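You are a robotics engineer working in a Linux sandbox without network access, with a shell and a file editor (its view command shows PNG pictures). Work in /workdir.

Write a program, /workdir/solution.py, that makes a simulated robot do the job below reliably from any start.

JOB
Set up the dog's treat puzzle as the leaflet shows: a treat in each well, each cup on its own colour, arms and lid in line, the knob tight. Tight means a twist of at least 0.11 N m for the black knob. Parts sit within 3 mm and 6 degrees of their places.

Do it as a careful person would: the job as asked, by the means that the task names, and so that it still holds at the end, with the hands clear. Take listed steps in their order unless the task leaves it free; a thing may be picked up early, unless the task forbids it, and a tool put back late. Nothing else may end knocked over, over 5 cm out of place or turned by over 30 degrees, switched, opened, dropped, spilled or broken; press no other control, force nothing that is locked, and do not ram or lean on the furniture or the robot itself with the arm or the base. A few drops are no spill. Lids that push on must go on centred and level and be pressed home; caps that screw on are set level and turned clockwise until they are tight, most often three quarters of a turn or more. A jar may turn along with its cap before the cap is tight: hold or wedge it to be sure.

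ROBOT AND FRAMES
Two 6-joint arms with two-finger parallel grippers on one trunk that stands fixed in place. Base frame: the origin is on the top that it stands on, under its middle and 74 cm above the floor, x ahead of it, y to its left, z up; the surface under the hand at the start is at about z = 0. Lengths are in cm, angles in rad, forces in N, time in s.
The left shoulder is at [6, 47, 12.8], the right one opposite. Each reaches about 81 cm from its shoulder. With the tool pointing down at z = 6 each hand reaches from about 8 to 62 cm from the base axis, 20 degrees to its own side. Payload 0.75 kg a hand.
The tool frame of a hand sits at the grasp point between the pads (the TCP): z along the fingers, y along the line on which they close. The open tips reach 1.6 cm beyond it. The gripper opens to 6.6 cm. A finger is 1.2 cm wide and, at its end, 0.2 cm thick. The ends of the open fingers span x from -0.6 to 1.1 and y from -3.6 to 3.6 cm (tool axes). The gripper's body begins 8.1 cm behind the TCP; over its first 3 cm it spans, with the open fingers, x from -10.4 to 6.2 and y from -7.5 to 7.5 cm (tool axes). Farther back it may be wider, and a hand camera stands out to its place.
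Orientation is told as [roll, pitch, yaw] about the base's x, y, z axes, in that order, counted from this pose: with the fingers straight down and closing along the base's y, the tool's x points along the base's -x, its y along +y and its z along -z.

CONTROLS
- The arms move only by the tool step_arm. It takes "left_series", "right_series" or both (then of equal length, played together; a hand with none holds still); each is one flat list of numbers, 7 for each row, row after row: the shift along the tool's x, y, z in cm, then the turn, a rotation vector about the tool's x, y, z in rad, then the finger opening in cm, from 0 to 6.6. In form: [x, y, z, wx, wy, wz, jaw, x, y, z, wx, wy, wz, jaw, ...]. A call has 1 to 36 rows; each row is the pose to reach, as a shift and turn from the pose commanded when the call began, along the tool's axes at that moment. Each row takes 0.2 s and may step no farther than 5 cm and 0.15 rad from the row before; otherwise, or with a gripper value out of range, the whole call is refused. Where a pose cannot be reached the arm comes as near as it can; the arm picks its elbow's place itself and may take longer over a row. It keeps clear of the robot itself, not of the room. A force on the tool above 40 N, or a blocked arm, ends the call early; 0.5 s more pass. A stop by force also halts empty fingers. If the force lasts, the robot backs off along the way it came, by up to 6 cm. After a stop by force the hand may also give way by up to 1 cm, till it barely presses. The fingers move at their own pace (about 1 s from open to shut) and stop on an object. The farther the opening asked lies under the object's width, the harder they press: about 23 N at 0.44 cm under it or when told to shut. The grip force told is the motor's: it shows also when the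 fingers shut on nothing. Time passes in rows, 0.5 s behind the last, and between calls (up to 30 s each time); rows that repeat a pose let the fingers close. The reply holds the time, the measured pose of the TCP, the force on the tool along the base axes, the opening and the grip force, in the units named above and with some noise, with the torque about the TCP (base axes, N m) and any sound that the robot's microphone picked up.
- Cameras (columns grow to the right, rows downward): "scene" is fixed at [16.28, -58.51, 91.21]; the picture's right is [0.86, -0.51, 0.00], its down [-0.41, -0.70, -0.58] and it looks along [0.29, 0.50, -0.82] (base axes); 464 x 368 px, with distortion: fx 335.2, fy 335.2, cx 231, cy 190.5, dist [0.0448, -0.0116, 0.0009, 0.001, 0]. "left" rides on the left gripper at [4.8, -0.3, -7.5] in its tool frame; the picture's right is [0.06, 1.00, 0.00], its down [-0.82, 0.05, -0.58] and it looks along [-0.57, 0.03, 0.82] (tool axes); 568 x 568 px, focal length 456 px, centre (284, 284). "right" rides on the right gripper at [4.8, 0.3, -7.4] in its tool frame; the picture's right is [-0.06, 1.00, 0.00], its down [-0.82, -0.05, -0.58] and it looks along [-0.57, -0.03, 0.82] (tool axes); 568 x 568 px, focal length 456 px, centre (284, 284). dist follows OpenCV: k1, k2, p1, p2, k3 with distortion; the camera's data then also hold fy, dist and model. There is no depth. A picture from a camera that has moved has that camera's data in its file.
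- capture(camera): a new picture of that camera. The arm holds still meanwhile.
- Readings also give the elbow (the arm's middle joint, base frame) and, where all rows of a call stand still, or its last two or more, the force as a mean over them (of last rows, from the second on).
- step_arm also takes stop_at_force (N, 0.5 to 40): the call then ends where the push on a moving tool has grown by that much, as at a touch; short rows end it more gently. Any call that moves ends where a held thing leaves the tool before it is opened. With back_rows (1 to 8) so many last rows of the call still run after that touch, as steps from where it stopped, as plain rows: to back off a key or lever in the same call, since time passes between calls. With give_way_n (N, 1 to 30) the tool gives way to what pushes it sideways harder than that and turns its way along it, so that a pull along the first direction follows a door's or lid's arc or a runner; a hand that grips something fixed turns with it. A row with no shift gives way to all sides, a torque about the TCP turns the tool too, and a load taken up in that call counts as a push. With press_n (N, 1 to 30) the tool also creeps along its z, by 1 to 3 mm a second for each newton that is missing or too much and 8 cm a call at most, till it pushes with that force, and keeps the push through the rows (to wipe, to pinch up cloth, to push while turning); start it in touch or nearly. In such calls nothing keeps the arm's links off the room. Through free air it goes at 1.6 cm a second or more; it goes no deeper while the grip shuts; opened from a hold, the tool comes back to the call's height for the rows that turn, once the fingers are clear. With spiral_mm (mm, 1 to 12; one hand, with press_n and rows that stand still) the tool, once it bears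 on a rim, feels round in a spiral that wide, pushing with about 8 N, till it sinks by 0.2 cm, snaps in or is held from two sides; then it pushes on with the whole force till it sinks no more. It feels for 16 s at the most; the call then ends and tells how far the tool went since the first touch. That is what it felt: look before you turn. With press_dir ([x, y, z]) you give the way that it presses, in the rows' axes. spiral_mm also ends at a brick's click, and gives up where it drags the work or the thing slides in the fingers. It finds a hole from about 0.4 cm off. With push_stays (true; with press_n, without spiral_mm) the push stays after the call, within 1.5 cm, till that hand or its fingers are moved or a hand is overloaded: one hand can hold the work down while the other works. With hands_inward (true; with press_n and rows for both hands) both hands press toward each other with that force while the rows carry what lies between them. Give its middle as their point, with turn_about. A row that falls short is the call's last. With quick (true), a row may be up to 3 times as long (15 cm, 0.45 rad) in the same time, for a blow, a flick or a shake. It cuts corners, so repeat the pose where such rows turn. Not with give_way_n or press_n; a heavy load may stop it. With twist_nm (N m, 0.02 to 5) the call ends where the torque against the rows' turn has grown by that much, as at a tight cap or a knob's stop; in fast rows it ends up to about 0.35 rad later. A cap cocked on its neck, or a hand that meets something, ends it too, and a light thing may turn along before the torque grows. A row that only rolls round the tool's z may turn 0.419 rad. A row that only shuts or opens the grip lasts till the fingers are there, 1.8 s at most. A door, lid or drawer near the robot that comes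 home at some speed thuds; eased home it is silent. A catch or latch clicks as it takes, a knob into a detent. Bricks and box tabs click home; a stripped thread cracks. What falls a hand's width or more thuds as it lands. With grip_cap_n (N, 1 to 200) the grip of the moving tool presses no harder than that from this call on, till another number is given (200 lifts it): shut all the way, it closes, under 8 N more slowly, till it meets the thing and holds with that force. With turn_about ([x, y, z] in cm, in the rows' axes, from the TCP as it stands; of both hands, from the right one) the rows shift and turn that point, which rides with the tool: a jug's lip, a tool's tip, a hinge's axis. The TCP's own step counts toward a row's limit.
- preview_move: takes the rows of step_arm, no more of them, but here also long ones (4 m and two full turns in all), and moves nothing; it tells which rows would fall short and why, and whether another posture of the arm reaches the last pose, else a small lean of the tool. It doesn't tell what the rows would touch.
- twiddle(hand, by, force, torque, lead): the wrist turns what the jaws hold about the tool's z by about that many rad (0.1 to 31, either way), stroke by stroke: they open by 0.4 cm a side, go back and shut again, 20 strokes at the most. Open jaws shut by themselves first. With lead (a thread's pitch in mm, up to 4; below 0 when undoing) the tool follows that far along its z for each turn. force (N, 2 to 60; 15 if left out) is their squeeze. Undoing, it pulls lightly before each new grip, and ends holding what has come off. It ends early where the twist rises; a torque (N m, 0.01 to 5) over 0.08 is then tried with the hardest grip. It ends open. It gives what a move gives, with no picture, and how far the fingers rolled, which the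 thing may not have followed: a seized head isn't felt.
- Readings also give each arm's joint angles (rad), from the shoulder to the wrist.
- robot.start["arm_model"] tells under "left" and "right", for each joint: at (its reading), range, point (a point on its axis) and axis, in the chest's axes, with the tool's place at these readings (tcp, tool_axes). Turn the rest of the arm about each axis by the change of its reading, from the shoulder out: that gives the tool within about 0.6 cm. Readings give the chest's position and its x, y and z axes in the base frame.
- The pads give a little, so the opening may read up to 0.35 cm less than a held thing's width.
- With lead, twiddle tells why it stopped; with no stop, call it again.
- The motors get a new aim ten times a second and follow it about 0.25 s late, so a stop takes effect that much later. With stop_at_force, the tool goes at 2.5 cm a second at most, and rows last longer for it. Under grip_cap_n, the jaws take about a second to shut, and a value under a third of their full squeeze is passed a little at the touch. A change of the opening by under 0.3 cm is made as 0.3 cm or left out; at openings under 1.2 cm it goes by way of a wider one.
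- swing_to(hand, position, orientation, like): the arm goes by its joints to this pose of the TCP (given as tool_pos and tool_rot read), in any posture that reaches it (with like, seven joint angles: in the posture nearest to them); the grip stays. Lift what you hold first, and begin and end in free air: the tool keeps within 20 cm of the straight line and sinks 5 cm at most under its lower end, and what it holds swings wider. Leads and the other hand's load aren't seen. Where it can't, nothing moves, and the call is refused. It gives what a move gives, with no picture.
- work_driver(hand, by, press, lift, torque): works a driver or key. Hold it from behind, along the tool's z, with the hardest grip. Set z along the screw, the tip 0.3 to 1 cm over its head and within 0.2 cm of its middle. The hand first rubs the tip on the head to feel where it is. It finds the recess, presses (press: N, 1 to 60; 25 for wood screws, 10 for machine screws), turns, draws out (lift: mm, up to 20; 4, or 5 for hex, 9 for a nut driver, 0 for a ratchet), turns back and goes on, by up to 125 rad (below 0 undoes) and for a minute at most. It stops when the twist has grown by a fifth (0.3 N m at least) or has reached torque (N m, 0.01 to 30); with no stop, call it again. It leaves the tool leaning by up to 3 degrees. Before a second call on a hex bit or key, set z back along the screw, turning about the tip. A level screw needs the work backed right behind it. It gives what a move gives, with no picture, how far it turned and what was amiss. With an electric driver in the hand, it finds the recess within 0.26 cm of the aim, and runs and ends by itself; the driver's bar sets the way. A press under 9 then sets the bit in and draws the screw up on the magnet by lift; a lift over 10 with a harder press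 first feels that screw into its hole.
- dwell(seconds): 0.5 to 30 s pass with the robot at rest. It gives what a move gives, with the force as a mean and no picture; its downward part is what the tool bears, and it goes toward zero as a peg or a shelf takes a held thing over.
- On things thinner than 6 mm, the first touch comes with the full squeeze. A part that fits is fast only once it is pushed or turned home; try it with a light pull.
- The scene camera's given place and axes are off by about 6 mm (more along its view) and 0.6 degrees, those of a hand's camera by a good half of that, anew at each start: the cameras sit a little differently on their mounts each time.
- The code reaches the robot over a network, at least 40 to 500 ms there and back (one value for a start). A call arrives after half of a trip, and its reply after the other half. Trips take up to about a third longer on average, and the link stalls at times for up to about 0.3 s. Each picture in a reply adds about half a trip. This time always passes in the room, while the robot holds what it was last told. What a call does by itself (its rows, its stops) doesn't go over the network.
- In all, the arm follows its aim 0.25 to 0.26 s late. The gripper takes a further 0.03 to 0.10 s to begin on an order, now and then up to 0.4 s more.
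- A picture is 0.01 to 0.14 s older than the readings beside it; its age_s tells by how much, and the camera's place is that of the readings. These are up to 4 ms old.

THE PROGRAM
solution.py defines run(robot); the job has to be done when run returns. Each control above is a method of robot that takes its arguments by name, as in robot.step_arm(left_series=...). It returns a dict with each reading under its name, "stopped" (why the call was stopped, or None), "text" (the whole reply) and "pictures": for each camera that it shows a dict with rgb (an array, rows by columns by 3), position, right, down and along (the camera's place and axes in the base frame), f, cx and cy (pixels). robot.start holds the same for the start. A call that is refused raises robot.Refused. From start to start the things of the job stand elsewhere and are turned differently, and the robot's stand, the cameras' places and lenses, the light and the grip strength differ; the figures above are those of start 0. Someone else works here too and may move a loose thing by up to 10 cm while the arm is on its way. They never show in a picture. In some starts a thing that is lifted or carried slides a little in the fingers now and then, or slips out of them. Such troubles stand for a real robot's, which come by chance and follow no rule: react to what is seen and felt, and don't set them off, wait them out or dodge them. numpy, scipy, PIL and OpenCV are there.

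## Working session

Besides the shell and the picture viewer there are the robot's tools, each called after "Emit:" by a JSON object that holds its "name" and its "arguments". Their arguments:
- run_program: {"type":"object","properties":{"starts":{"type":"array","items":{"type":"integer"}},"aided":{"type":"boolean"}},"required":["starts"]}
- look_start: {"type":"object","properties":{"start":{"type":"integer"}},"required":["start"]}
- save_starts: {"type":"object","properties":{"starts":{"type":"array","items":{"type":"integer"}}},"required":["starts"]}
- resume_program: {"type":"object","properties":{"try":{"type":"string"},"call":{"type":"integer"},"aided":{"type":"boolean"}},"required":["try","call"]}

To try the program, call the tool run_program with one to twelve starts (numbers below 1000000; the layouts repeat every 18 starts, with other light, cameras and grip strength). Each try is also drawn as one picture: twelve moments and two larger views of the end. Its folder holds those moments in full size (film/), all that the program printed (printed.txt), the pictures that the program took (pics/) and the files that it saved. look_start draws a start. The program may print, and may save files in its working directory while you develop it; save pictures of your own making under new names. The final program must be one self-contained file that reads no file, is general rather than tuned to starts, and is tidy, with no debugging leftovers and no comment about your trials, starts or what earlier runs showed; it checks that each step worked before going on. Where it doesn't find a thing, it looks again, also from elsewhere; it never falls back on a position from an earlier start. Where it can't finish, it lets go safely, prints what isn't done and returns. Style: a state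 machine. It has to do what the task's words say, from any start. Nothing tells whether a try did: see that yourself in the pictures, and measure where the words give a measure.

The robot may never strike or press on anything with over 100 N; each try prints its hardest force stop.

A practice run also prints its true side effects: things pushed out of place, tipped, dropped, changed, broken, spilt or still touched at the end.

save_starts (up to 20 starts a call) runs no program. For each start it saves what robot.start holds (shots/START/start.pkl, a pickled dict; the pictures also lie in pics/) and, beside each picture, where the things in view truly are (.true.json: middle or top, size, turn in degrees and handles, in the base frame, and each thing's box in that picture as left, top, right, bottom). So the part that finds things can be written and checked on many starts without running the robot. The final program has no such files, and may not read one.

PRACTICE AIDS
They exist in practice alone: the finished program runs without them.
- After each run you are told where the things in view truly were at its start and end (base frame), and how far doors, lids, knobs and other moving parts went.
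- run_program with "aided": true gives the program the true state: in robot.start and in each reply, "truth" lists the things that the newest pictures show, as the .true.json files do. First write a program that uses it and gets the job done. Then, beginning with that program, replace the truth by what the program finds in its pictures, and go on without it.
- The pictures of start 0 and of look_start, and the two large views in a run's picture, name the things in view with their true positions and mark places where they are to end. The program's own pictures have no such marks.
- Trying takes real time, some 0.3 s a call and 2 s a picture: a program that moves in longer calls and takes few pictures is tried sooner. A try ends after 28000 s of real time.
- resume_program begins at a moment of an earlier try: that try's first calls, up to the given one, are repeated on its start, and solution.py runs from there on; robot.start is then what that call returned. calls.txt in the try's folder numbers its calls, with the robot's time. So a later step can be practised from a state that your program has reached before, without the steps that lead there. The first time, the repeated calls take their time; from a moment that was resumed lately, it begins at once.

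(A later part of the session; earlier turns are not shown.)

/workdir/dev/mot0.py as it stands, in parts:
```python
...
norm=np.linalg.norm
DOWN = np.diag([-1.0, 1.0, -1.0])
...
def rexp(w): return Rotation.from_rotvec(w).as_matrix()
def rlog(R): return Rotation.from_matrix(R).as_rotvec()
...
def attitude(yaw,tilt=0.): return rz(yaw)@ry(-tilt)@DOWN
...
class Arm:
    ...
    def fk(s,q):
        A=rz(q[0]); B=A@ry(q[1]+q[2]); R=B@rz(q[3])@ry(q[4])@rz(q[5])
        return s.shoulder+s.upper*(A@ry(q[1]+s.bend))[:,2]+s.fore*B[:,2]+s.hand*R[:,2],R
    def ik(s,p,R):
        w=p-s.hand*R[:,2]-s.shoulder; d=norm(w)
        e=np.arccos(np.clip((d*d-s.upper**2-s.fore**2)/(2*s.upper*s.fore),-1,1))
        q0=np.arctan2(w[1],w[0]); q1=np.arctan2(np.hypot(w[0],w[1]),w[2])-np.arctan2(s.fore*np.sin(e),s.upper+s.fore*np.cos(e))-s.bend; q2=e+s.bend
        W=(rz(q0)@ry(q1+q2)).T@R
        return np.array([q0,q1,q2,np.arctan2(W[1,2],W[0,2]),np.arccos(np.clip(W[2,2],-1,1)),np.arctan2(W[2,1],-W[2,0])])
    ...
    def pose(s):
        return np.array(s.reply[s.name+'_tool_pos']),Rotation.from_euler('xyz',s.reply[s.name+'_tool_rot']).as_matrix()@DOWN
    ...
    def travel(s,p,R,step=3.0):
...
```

View /workdir/dev/v.png

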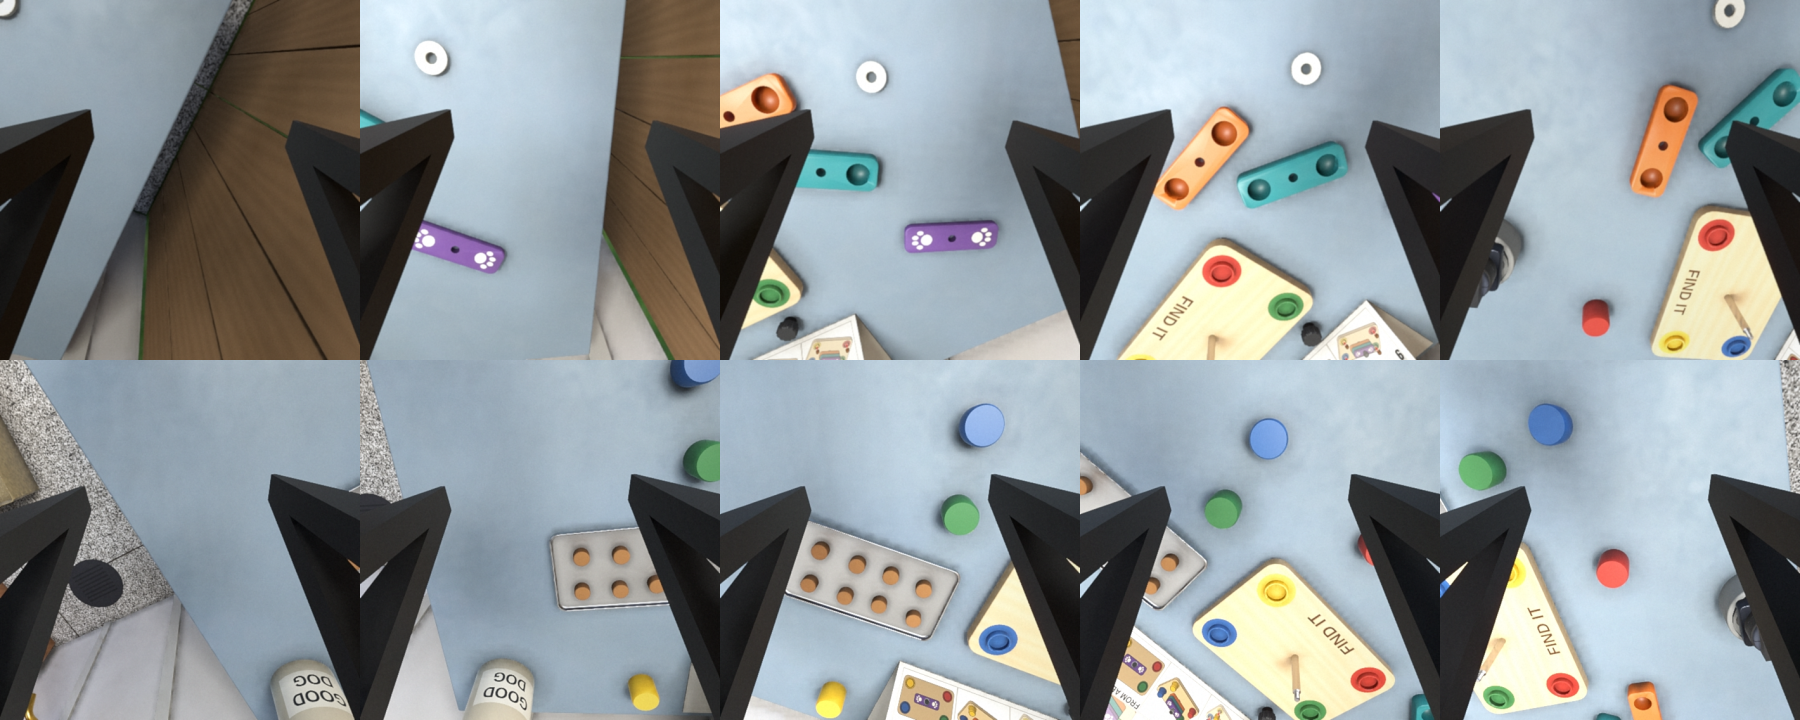

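View /workdir/dev/v2.png

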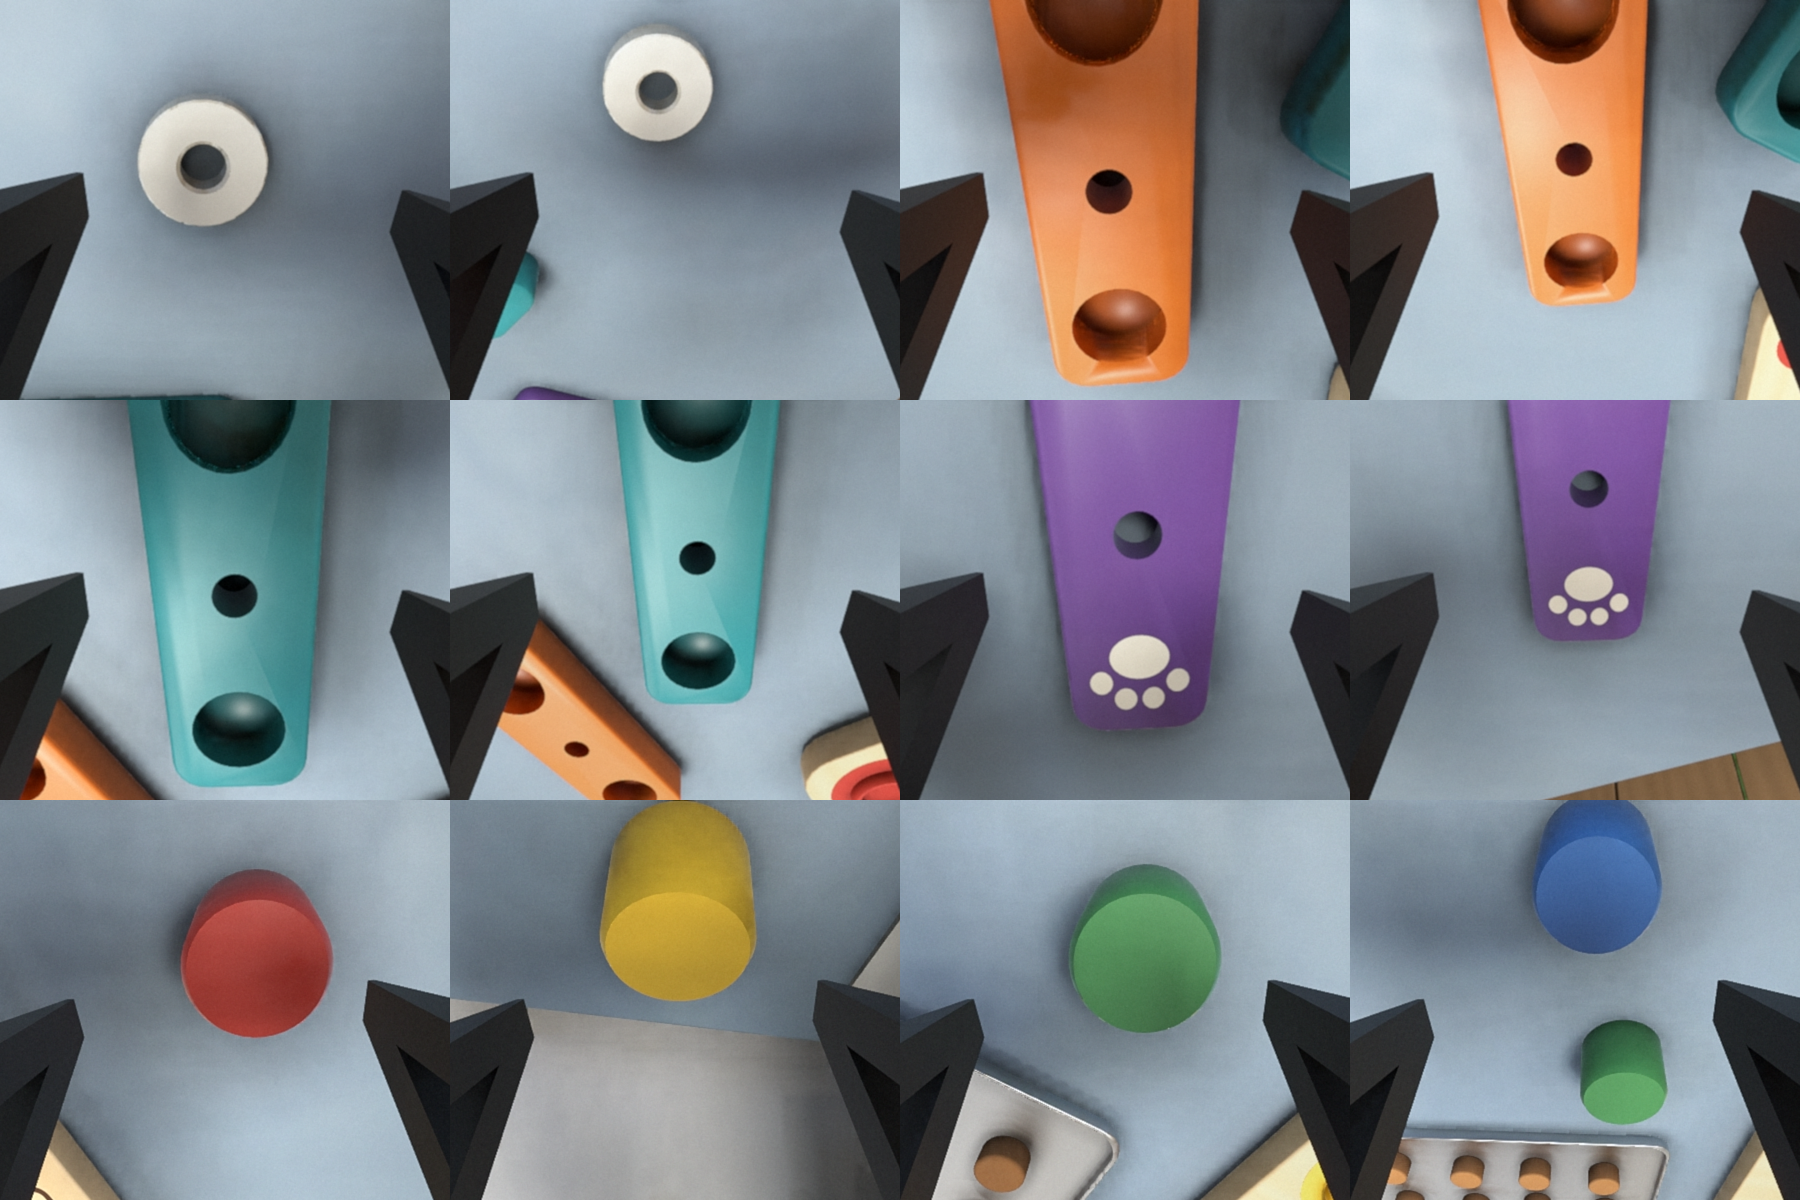

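```bash
cd /workdir; python3 -c "
import pickle
D=pickle.load(open('runs/006_start20/log.pkl','rb'))
for e in D['log']:
    l=[x for x in e['r']['text'].split('\n') if 'row' in x or 'clear' in x]
    if l: print(e['tag'],l)
"
cat dev/mot0.py > solution.py; cat >> solution.py <<'E'
def run(robot):
    A={n:Arm(robot,n) for n in ('left','right')}
    def at(a,az,r,z): return np.r_[a.shoulder[:2]+r*np.array([np.cos(az),np.sin(az)]),z]
    def park(a): a.travel(at(a,a.side*0.3,22,30),attitude(a.side*0.3,-0.2))
    for a in A.values(): park(a)
    rng=np.random.default_rng(0); out=[]
    a=A['left']
    for r in (52,):
        a.travel(at(a,-0.9,r,15),attitude(-0.9))
        for nrow,hold in ((1,0),(3,0),(6,0),(1,3)):
            for k in range(60):
                q0=a.ik(*a.pose()); p0,R0=a.fk(q0)
                home=a.ik(at(a,-0.9,r,15),attitude(-0.9))
                dq=rng.uniform(-0.018,0.018,6)*(rng.random(6)<0.8)+0.1*(home-q0); rows=[]
                for i in list(range(1,nrow+1))+[nrow]*hold:
                    pc,Rc=a.fk(q0+dq*i/nrow); rows+=[*(R0.T@(pc-p0)),*rlog(R0.T@Rc),6.6]
                a.reply=robot.step_arm(left_series=[float(x) for x in rows])
                out.append((r,nrow,hold,dq,q0,a.ik(*a.pose()),a.reply['left_contact_force'],a.reply['left_moment']))
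    b=A['right']; park(a)
    b.travel(np.array([13.1,-12,16]),attitude(1.4))
    p0,R0=b.pose()
    for p,R in (([13.1,-9.9,3],attitude(1.4)),([13.1,-9.9,3],attitude(0.5)),([70,0,3],attitude(0.5)),([14,-40,3],attitude(0.5))):
        v=robot.preview_move(right_series=[float(x) for x in [*(R0.T@(np.array(p)-p0)),*rlog(R0.T@R),6.6]]); print({k:x for k,x in v.items() if k!='text'})
    pickle.dump(out,open('log.pkl','wb'))
E
```

```text
close purple puzzle lid ["left hand out of reach, approached as far as the arm can: row 1 (row 1: the arm would meet the robot's body; short by 2.3 cm and 0.017 rad)"]
close purple puzzle lid ["left hand out of reach, approached as far as the arm can: row 2 (row 2: the arm would meet the robot's body; short by 0.3 cm and 0.0 rad)"]
```

Emit:
{"name": "run_program", "arguments": {"starts": [5]}}

```text
start 5: the program ran to its end; ended at 357 s after 249 calls; force stops 0; side effects: none; picture: runs/007_start5/film.png
truly, at the start (base frame, cm): puzzle board middle [35.0, 7.5, 5.2], turned 20.0 degrees; red puzzle cup middle [33.2, -24.6, 1.9], turned 100.0 degrees; yellow puzzle cup middle [40.4, -43.5, 1.9], turned 161.0 degrees; blue puzzle cup middle [34.2, -32.2, 1.9], turned 92.0 degrees; green puzzle cup middle [20.3, -16.0, 1.9], turned 171.0 degrees; orange puzzle arm middle [39.7, 36.7, 1.2], turned 118.0 degrees; teal puzzle arm middle [22.4, 31.4, 1.2], turned 144.0 degrees; purple puzzle lid middle [51.8, 33.5, 0.6], turned -95.0 degrees; round dog treat middle [45.5, -14.6, 1.2], turned -90.0 degrees; round dog treat middle [45.2, -19.8, 1.2], turned -90.0 degrees; round dog treat middle [45.2, -24.9, 1.2], turned -90.0 degrees; round dog treat middle [45.0, -30.6, 1.2], turned -90.0 degrees; round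 dog treat middle [51.0, -14.1, 1.2], turned -90.0 degrees; round dog treat middle [50.5, -19.9, 1.2], turned -90.0 degrees; round dog treat middle [51.0, -25.2, 1.2], turned -90.0 degrees; round dog treat middle [50.9, -30.8, 1.2], turned -90.0 degrees
truly, at the end (base frame, cm): puzzle board middle [35.0, 7.5, 5.2], turned 20.0 degrees; red puzzle cup middle [33.2, -24.6, 1.9], turned 100.0 degrees; yellow puzzle cup middle [40.4, -43.5, 1.9], turned 161.0 degrees; blue puzzle cup middle [34.2, -32.2, 1.9], turned 92.0 degrees; green puzzle cup middle [20.3, -16.0, 1.9], turned 171.0 degrees; white spacer middle [44.3, 49.7, 0.5], turned 171.0 degrees; orange puzzle arm middle [39.7, 36.7, 1.2], turned 118.0 degrees; teal puzzle arm middle [22.4, 31.4, 1.2], turned 144.0 degrees; purple puzzle lid middle [51.8, 33.5, 0.6], turned -95.0 degrees; round dog treat middle [45.5, -14.6, 1.2], turned -90.0 degrees; round dog treat middle [45.2, -19.8, 1.2], turned -90.0 degrees; round dog treat middle [45.2, -24.9, 1.2], turned -90.0 degrees; round dog treat middle [45.0, -30.6, 1.2], turned -90.0 degrees; round dog treat middle [51.0, -14.1, 1.2], turned -90.0 degrees; round dog treat middle [50.5, -19.9, 1.2], turned -90.0 degrees; round dog treat middle [51.0, -25.2, 1.2], turned -90.0 degrees
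{'stopped': None, 'every row is in reach': '', 'pictures': {}}
{'stopped': None, 'every row is in reach': '', 'pictures': {}}
{'stopped': None, 'right hand would fall short': 'row 1 (row 1: the arm is stretched; short by 24.4 cm and 0.367 rad; no clear posture reaches the last pose from here)', 'pictures': {}}
{'stopped': None, 'right hand would fall short': "row 1 (row 1: the arm would meet the robot's body; short by 5.3 cm and 0.157 rad; no clear posture reaches the last pose from here)", 'pictures': {}}
```

```bash
cd /workdir; cat > dev/step3.py <<'E'
import pickle,numpy as np,cv2
d=pickle.load(open('runs/007_start5/log.pkl','rb'))
np.set_printoptions(precision=1,suppress=True,linewidth=220)
C=np.array([e[3] for e in d])*1000; Q=np.array([e[5]-e[4] for e in d])*1000
lag=np.cumsum(C-Q,0); lag-=np.median(lag,0)
im=np.full((1000,1500,3),255,np.uint8); col=[(0,0,255),(0,160,0),(255,0,0),(0,0,0)]
prev=np.r_[np.zeros((1,6)),lag[:-1]]
for j in range(6):
    ox,oy=250+500*(j%3),250+500*(j//3)
    for t in range(-30,31,5):
        cv2.line(im,(ox+t*8,oy-240),(ox+t*8,oy+240),(220,220,220) if t else (100,100,100)); cv2.line(im,(ox-240,oy+t*8),(ox+240,oy+t*8),(220,220,220) if t else (100,100,100))
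    for i in range(len(d)): cv2.circle(im,(int(ox+8*(prev[i,j]+C[i,j])),int(oy-8*Q[i,j])),3,col[i//60],-1)
cv2.imwrite('dev/v.png',im)
E
python3 dev/step3.py
```

```text
(no output)
```

View /workdir/dev/v.png

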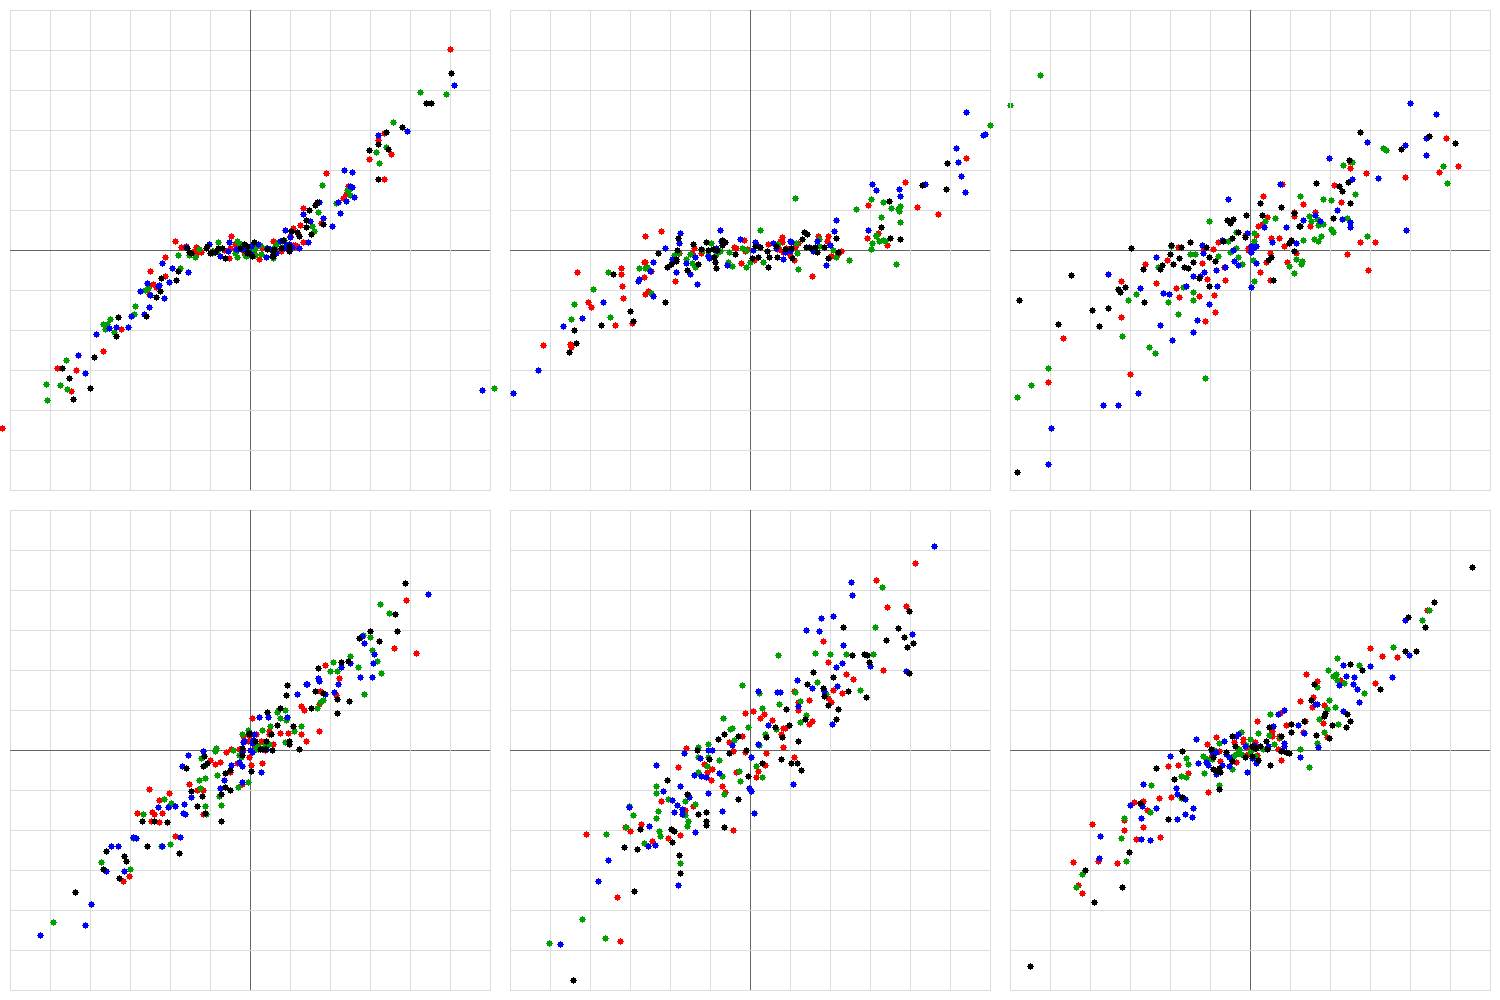

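```bash
cd /workdir; cat > dev/fing.py <<'E'
import pickle,numpy as np,cv2,sys
sys.path.insert(0,'dev')
from mot0 import *
from scipy.optimize import least_squares
np.set_printoptions(precision=3,suppress=True,linewidth=220)
def mount(s,h):
    pic=s['pictures'][h]; p=np.array(s[h+'_tool_pos']); R=Rotation.from_euler('xyz',s[h+'_tool_rot']).as_matrix()@DOWN
    U,_,V=np.linalg.svd(np.c_[pic['right'],pic['down'],pic['along']])
    return R.T@(pic['position']-p),R.T@U@V
def contour(rgb):
    g=cv2.GaussianBlur(rgb.max(2).astype(np.float32),(0,0),0.7)
    lo=cv2.erode(g,np.ones((7,7))); hi=cv2.dilate(g,np.ones((7,7)))
    m=((g<(lo+hi)/2)&(hi-lo>50)|(g<50)&(hi-lo<=50)).astype(np.uint8)
    cs,_=cv2.findContours(m,cv2.RETR_LIST,cv2.CHAIN_APPROX_NONE); P=np.vstack(cs)[:,0]
    P=P[(hi-lo)[P[:,1],P[:,0]]>60]; P=P[lo[P[:,1],P[:,0]]<60]
    gx=cv2.Sobel(g,cv2.CV_32F,1,0)/8; gy=cv2.Sobel(g,cv2.CV_32F,0,1)/8; i=(P[:,1],P[:,0]); n=np.c_[gx[i],gy[i]]; mg=norm(n,axis=1)+1e-6; n/=mg[:,None]
    return P+n*np.clip((((lo+hi)/2-g)[i]/mg),-1,1)[:,None],n
S=[pickle.load(open(f'shots/{i}/start.pkl','rb')) for i in range(18)]
for h in ('left','right'):
    M=[mount(s,h) for s in S]; print(h,np.mean([m[0] for m in M],0),np.std([m[0] for m in M],0),np.std([rlog(m[1]@M[0][1].T) for m in M],0),M[0][1].T.ravel())
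views=[]  # (group, mount, jaw, pts)
for i,s in enumerate(S):
    for h in ('left','right'): views.append((len(views),mount(s,h),s[h+'_opening'],*contour(s['pictures'][h]['rgb'])))
g=len(views)
for r in ['006_start18','006_start20']:
    D=pickle.load(open(f'runs/{r}/log.pkl','rb'))
    for h in ('left','right'):
        for e in D['log']:
            if e['tag']=='jaw' and e['hand']==h: views.append((g,mount(D['start'],h),e['r'][h+'_opening'],*contour(e['pic']['rgb'])))
        g+=1
def poly(m,jaw,sg,f,x):
    w=jaw/2
    P=np.array([[f[0]+f[2],w+f[1]+f[3],1.6-4],[f[0],w+f[1],1.6],[f[0],w,1.6],[f[4],w,1.6],[f[4]+f[5],w+f[6],1.6-4]])*[1,sg,1]
    q=(P-m[0]-x[:3])@(rexp(x[3:6])@m[1]); return q[:,:2]/q[:,2:]*456.3+283.5
f=np.array([0.6,0.2,0.8,1.6,-0.6,-0.3,0.0]); X=np.zeros((g,6))
def assoc(v,f,x,w):
    o=[]
    for sg in (-1,1):
        U=poly(v[1],v[2],sg,f,x)
        for k in (0,2,3):
            a,b=U[k],U[k+1]; t=(b-a)/norm(b-a); n=np.array([t[1],-t[0]])*-sg; s=(v[3]-a)@t; d=(v[3]-a)@n
            m=(s>3)&(s<norm(b-a)-3)&(np.abs(d)<w)&(v[4]@n>0.9)&(v[3].min(1)>3)&(v[3].max(1)<564)
            o.append((sg,k,v[3][m][::1 if k==2 else 4]))
    return o
def res(v,a,f,x):
    o=[];U={sg:poly(v[1],v[2],sg,f,x) for sg in(-1,1)}
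    for sg,k,P in a:
        p,b=U[sg][k],U[sg][k+1]; t=(b-p)/norm(b-p); o.append((P-p)@np.array([t[1],-t[0]]))
    return np.concatenate(o)
from scipy.sparse import lil_matrix
for w in (40,25,12,6,3,2):
    A=[assoc(v,f,X[v[0]],w) for v in views]
    def F(z):
        X=z[7:].reshape(g,6); return np.r_[np.concatenate([res(v,a,z[:7],X[v[0]]) for v,a in zip(views,A)]),(X/[.2,.2,.2,.004,.004,.004]).ravel()*1.0,(z[1]-0.2)/0.02]
    n=[sum(len(x[2]) for x in a) for a in A]; Sp=lil_matrix((sum(n)+6*g+1,7+6*g)); Sp[:,:7]=1;o=0
    for v,k in zip(views,n): Sp[o:o+k,7+6*v[0]:13+6*v[0]]=1;o+=k
    for k in range(6*g): Sp[o+k,7+k]=1
    r=least_squares(F,np.r_[f,X.ravel()],jac_sparsity=Sp,loss='soft_l1',f_scale=w/3,x_scale='jac',max_nfev=25); f=r.x[:7];X=r.x[7:].reshape(g,6)
    print(w,f,np.median(np.abs(r.fun)),sum(n),X.mean(0),X.std(0))
print(X[[2,3,4,5,28,29,36,37,38,39]])
v=views[0]; im=cv2.resize(S[0]['pictures']['left']['rgb'][:,:,::-1],None,fx=3,fy=3,interpolation=cv2.INTER_CUBIC); im=np.clip(im*2.0,0,255).astype(np.uint8)
for sg in(-1,1): cv2.polylines(im,[np.int32((poly(v[1],v[2],sg,f,X[0])+.5)*3)],False,(0,0,255))
cv2.imwrite('dev/v.png',im[400:1100])
E
time python3 dev/fing.py
```

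```text
left [ 4.789 -0.278 -7.474] [0.03  0.03  0.012] [0.001 0.001 0.001] [ 0.058  0.998 -0.    -0.817  0.048 -0.575 -0.574  0.034  0.818]
right [ 4.785  0.273 -7.426] [0.098 0.082 0.023] [0.001 0.001 0.001] [-0.06   0.998 -0.    -0.817 -0.05  -0.574 -0.573 -0.034  0.819]
40 [ 0.732  0.051  1.067  0.993 -0.3   -1.35   0.35 ] 0.548577398136966 7011 [-0.107 -0.015  0.079  0.001 -0.003 -0.   ] [0.311 0.217 0.43  0.008 0.019 0.013]
25 [ 0.853  0.027  1.204  0.487 -0.154 -1.474  0.415] 0.36278103460763955 8561 [-0.008 -0.015  0.041  0.002 -0.001 -0.   ] [0.303 0.264 0.53  0.008 0.021 0.013]
12 [ 0.831  0.132  1.272  0.178 -0.151 -1.435  0.397] 0.2975018935571665 8452 [ 0.004 -0.021  0.037  0.001 -0.002 -0.001] [0.286 0.226 0.476 0.006 0.018 0.006]
6 [ 0.817  0.141  1.221  0.361 -0.162 -1.425  0.392] 0.24239241897943464 8121 [ 0.008 -0.017  0.04   0.002 -0.003 -0.001] [0.31  0.232 0.463 0.008 0.019 0.005]
3 [ 0.832  0.064  1.016  1.106 -0.174 -1.404  0.382] 0.18147636437637407 8022 [ 0.014  0.002  0.03   0.002 -0.004  0.   ] [0.338 0.253 0.545 0.012 0.026 0.003]
2 [ 0.815  0.166  0.926  1.394 -0.172 -1.414  0.387] 0.14153708246281596 7974 [ 0.02  -0.001  0.033  0.002 -0.004  0.   ] [0.339 0.246 0.563 0.012 0.027 0.004]
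[[-0.008  0.006 -0.554 -0.002  0.001  0.001]
 [-0.22   0.396  0.122  0.001  0.    -0.001]
 [-0.483  0.227  0.078 -0.002 -0.006  0.001]
 [-0.145  0.041 -0.11   0.003 -0.001 -0.005]
 [ 0.337 -0.131 -0.179  0.002  0.    -0.005]
 [ 0.164 -0.272 -0.256 -0.     0.001  0.002]
 [-0.348 -0.356  0.137 -0.006  0.001  0.002]
 [ 0.026 -0.015 -0.568  0.003  0.006  0.006]
 [ 0.886  0.506  1.637  0.074 -0.17  -0.015]
 [ 0.231  0.049  0.314  0.003  0.002  0.001]]
real	0m16.677s
user	0m13.920s
sys	0m0.639s
```

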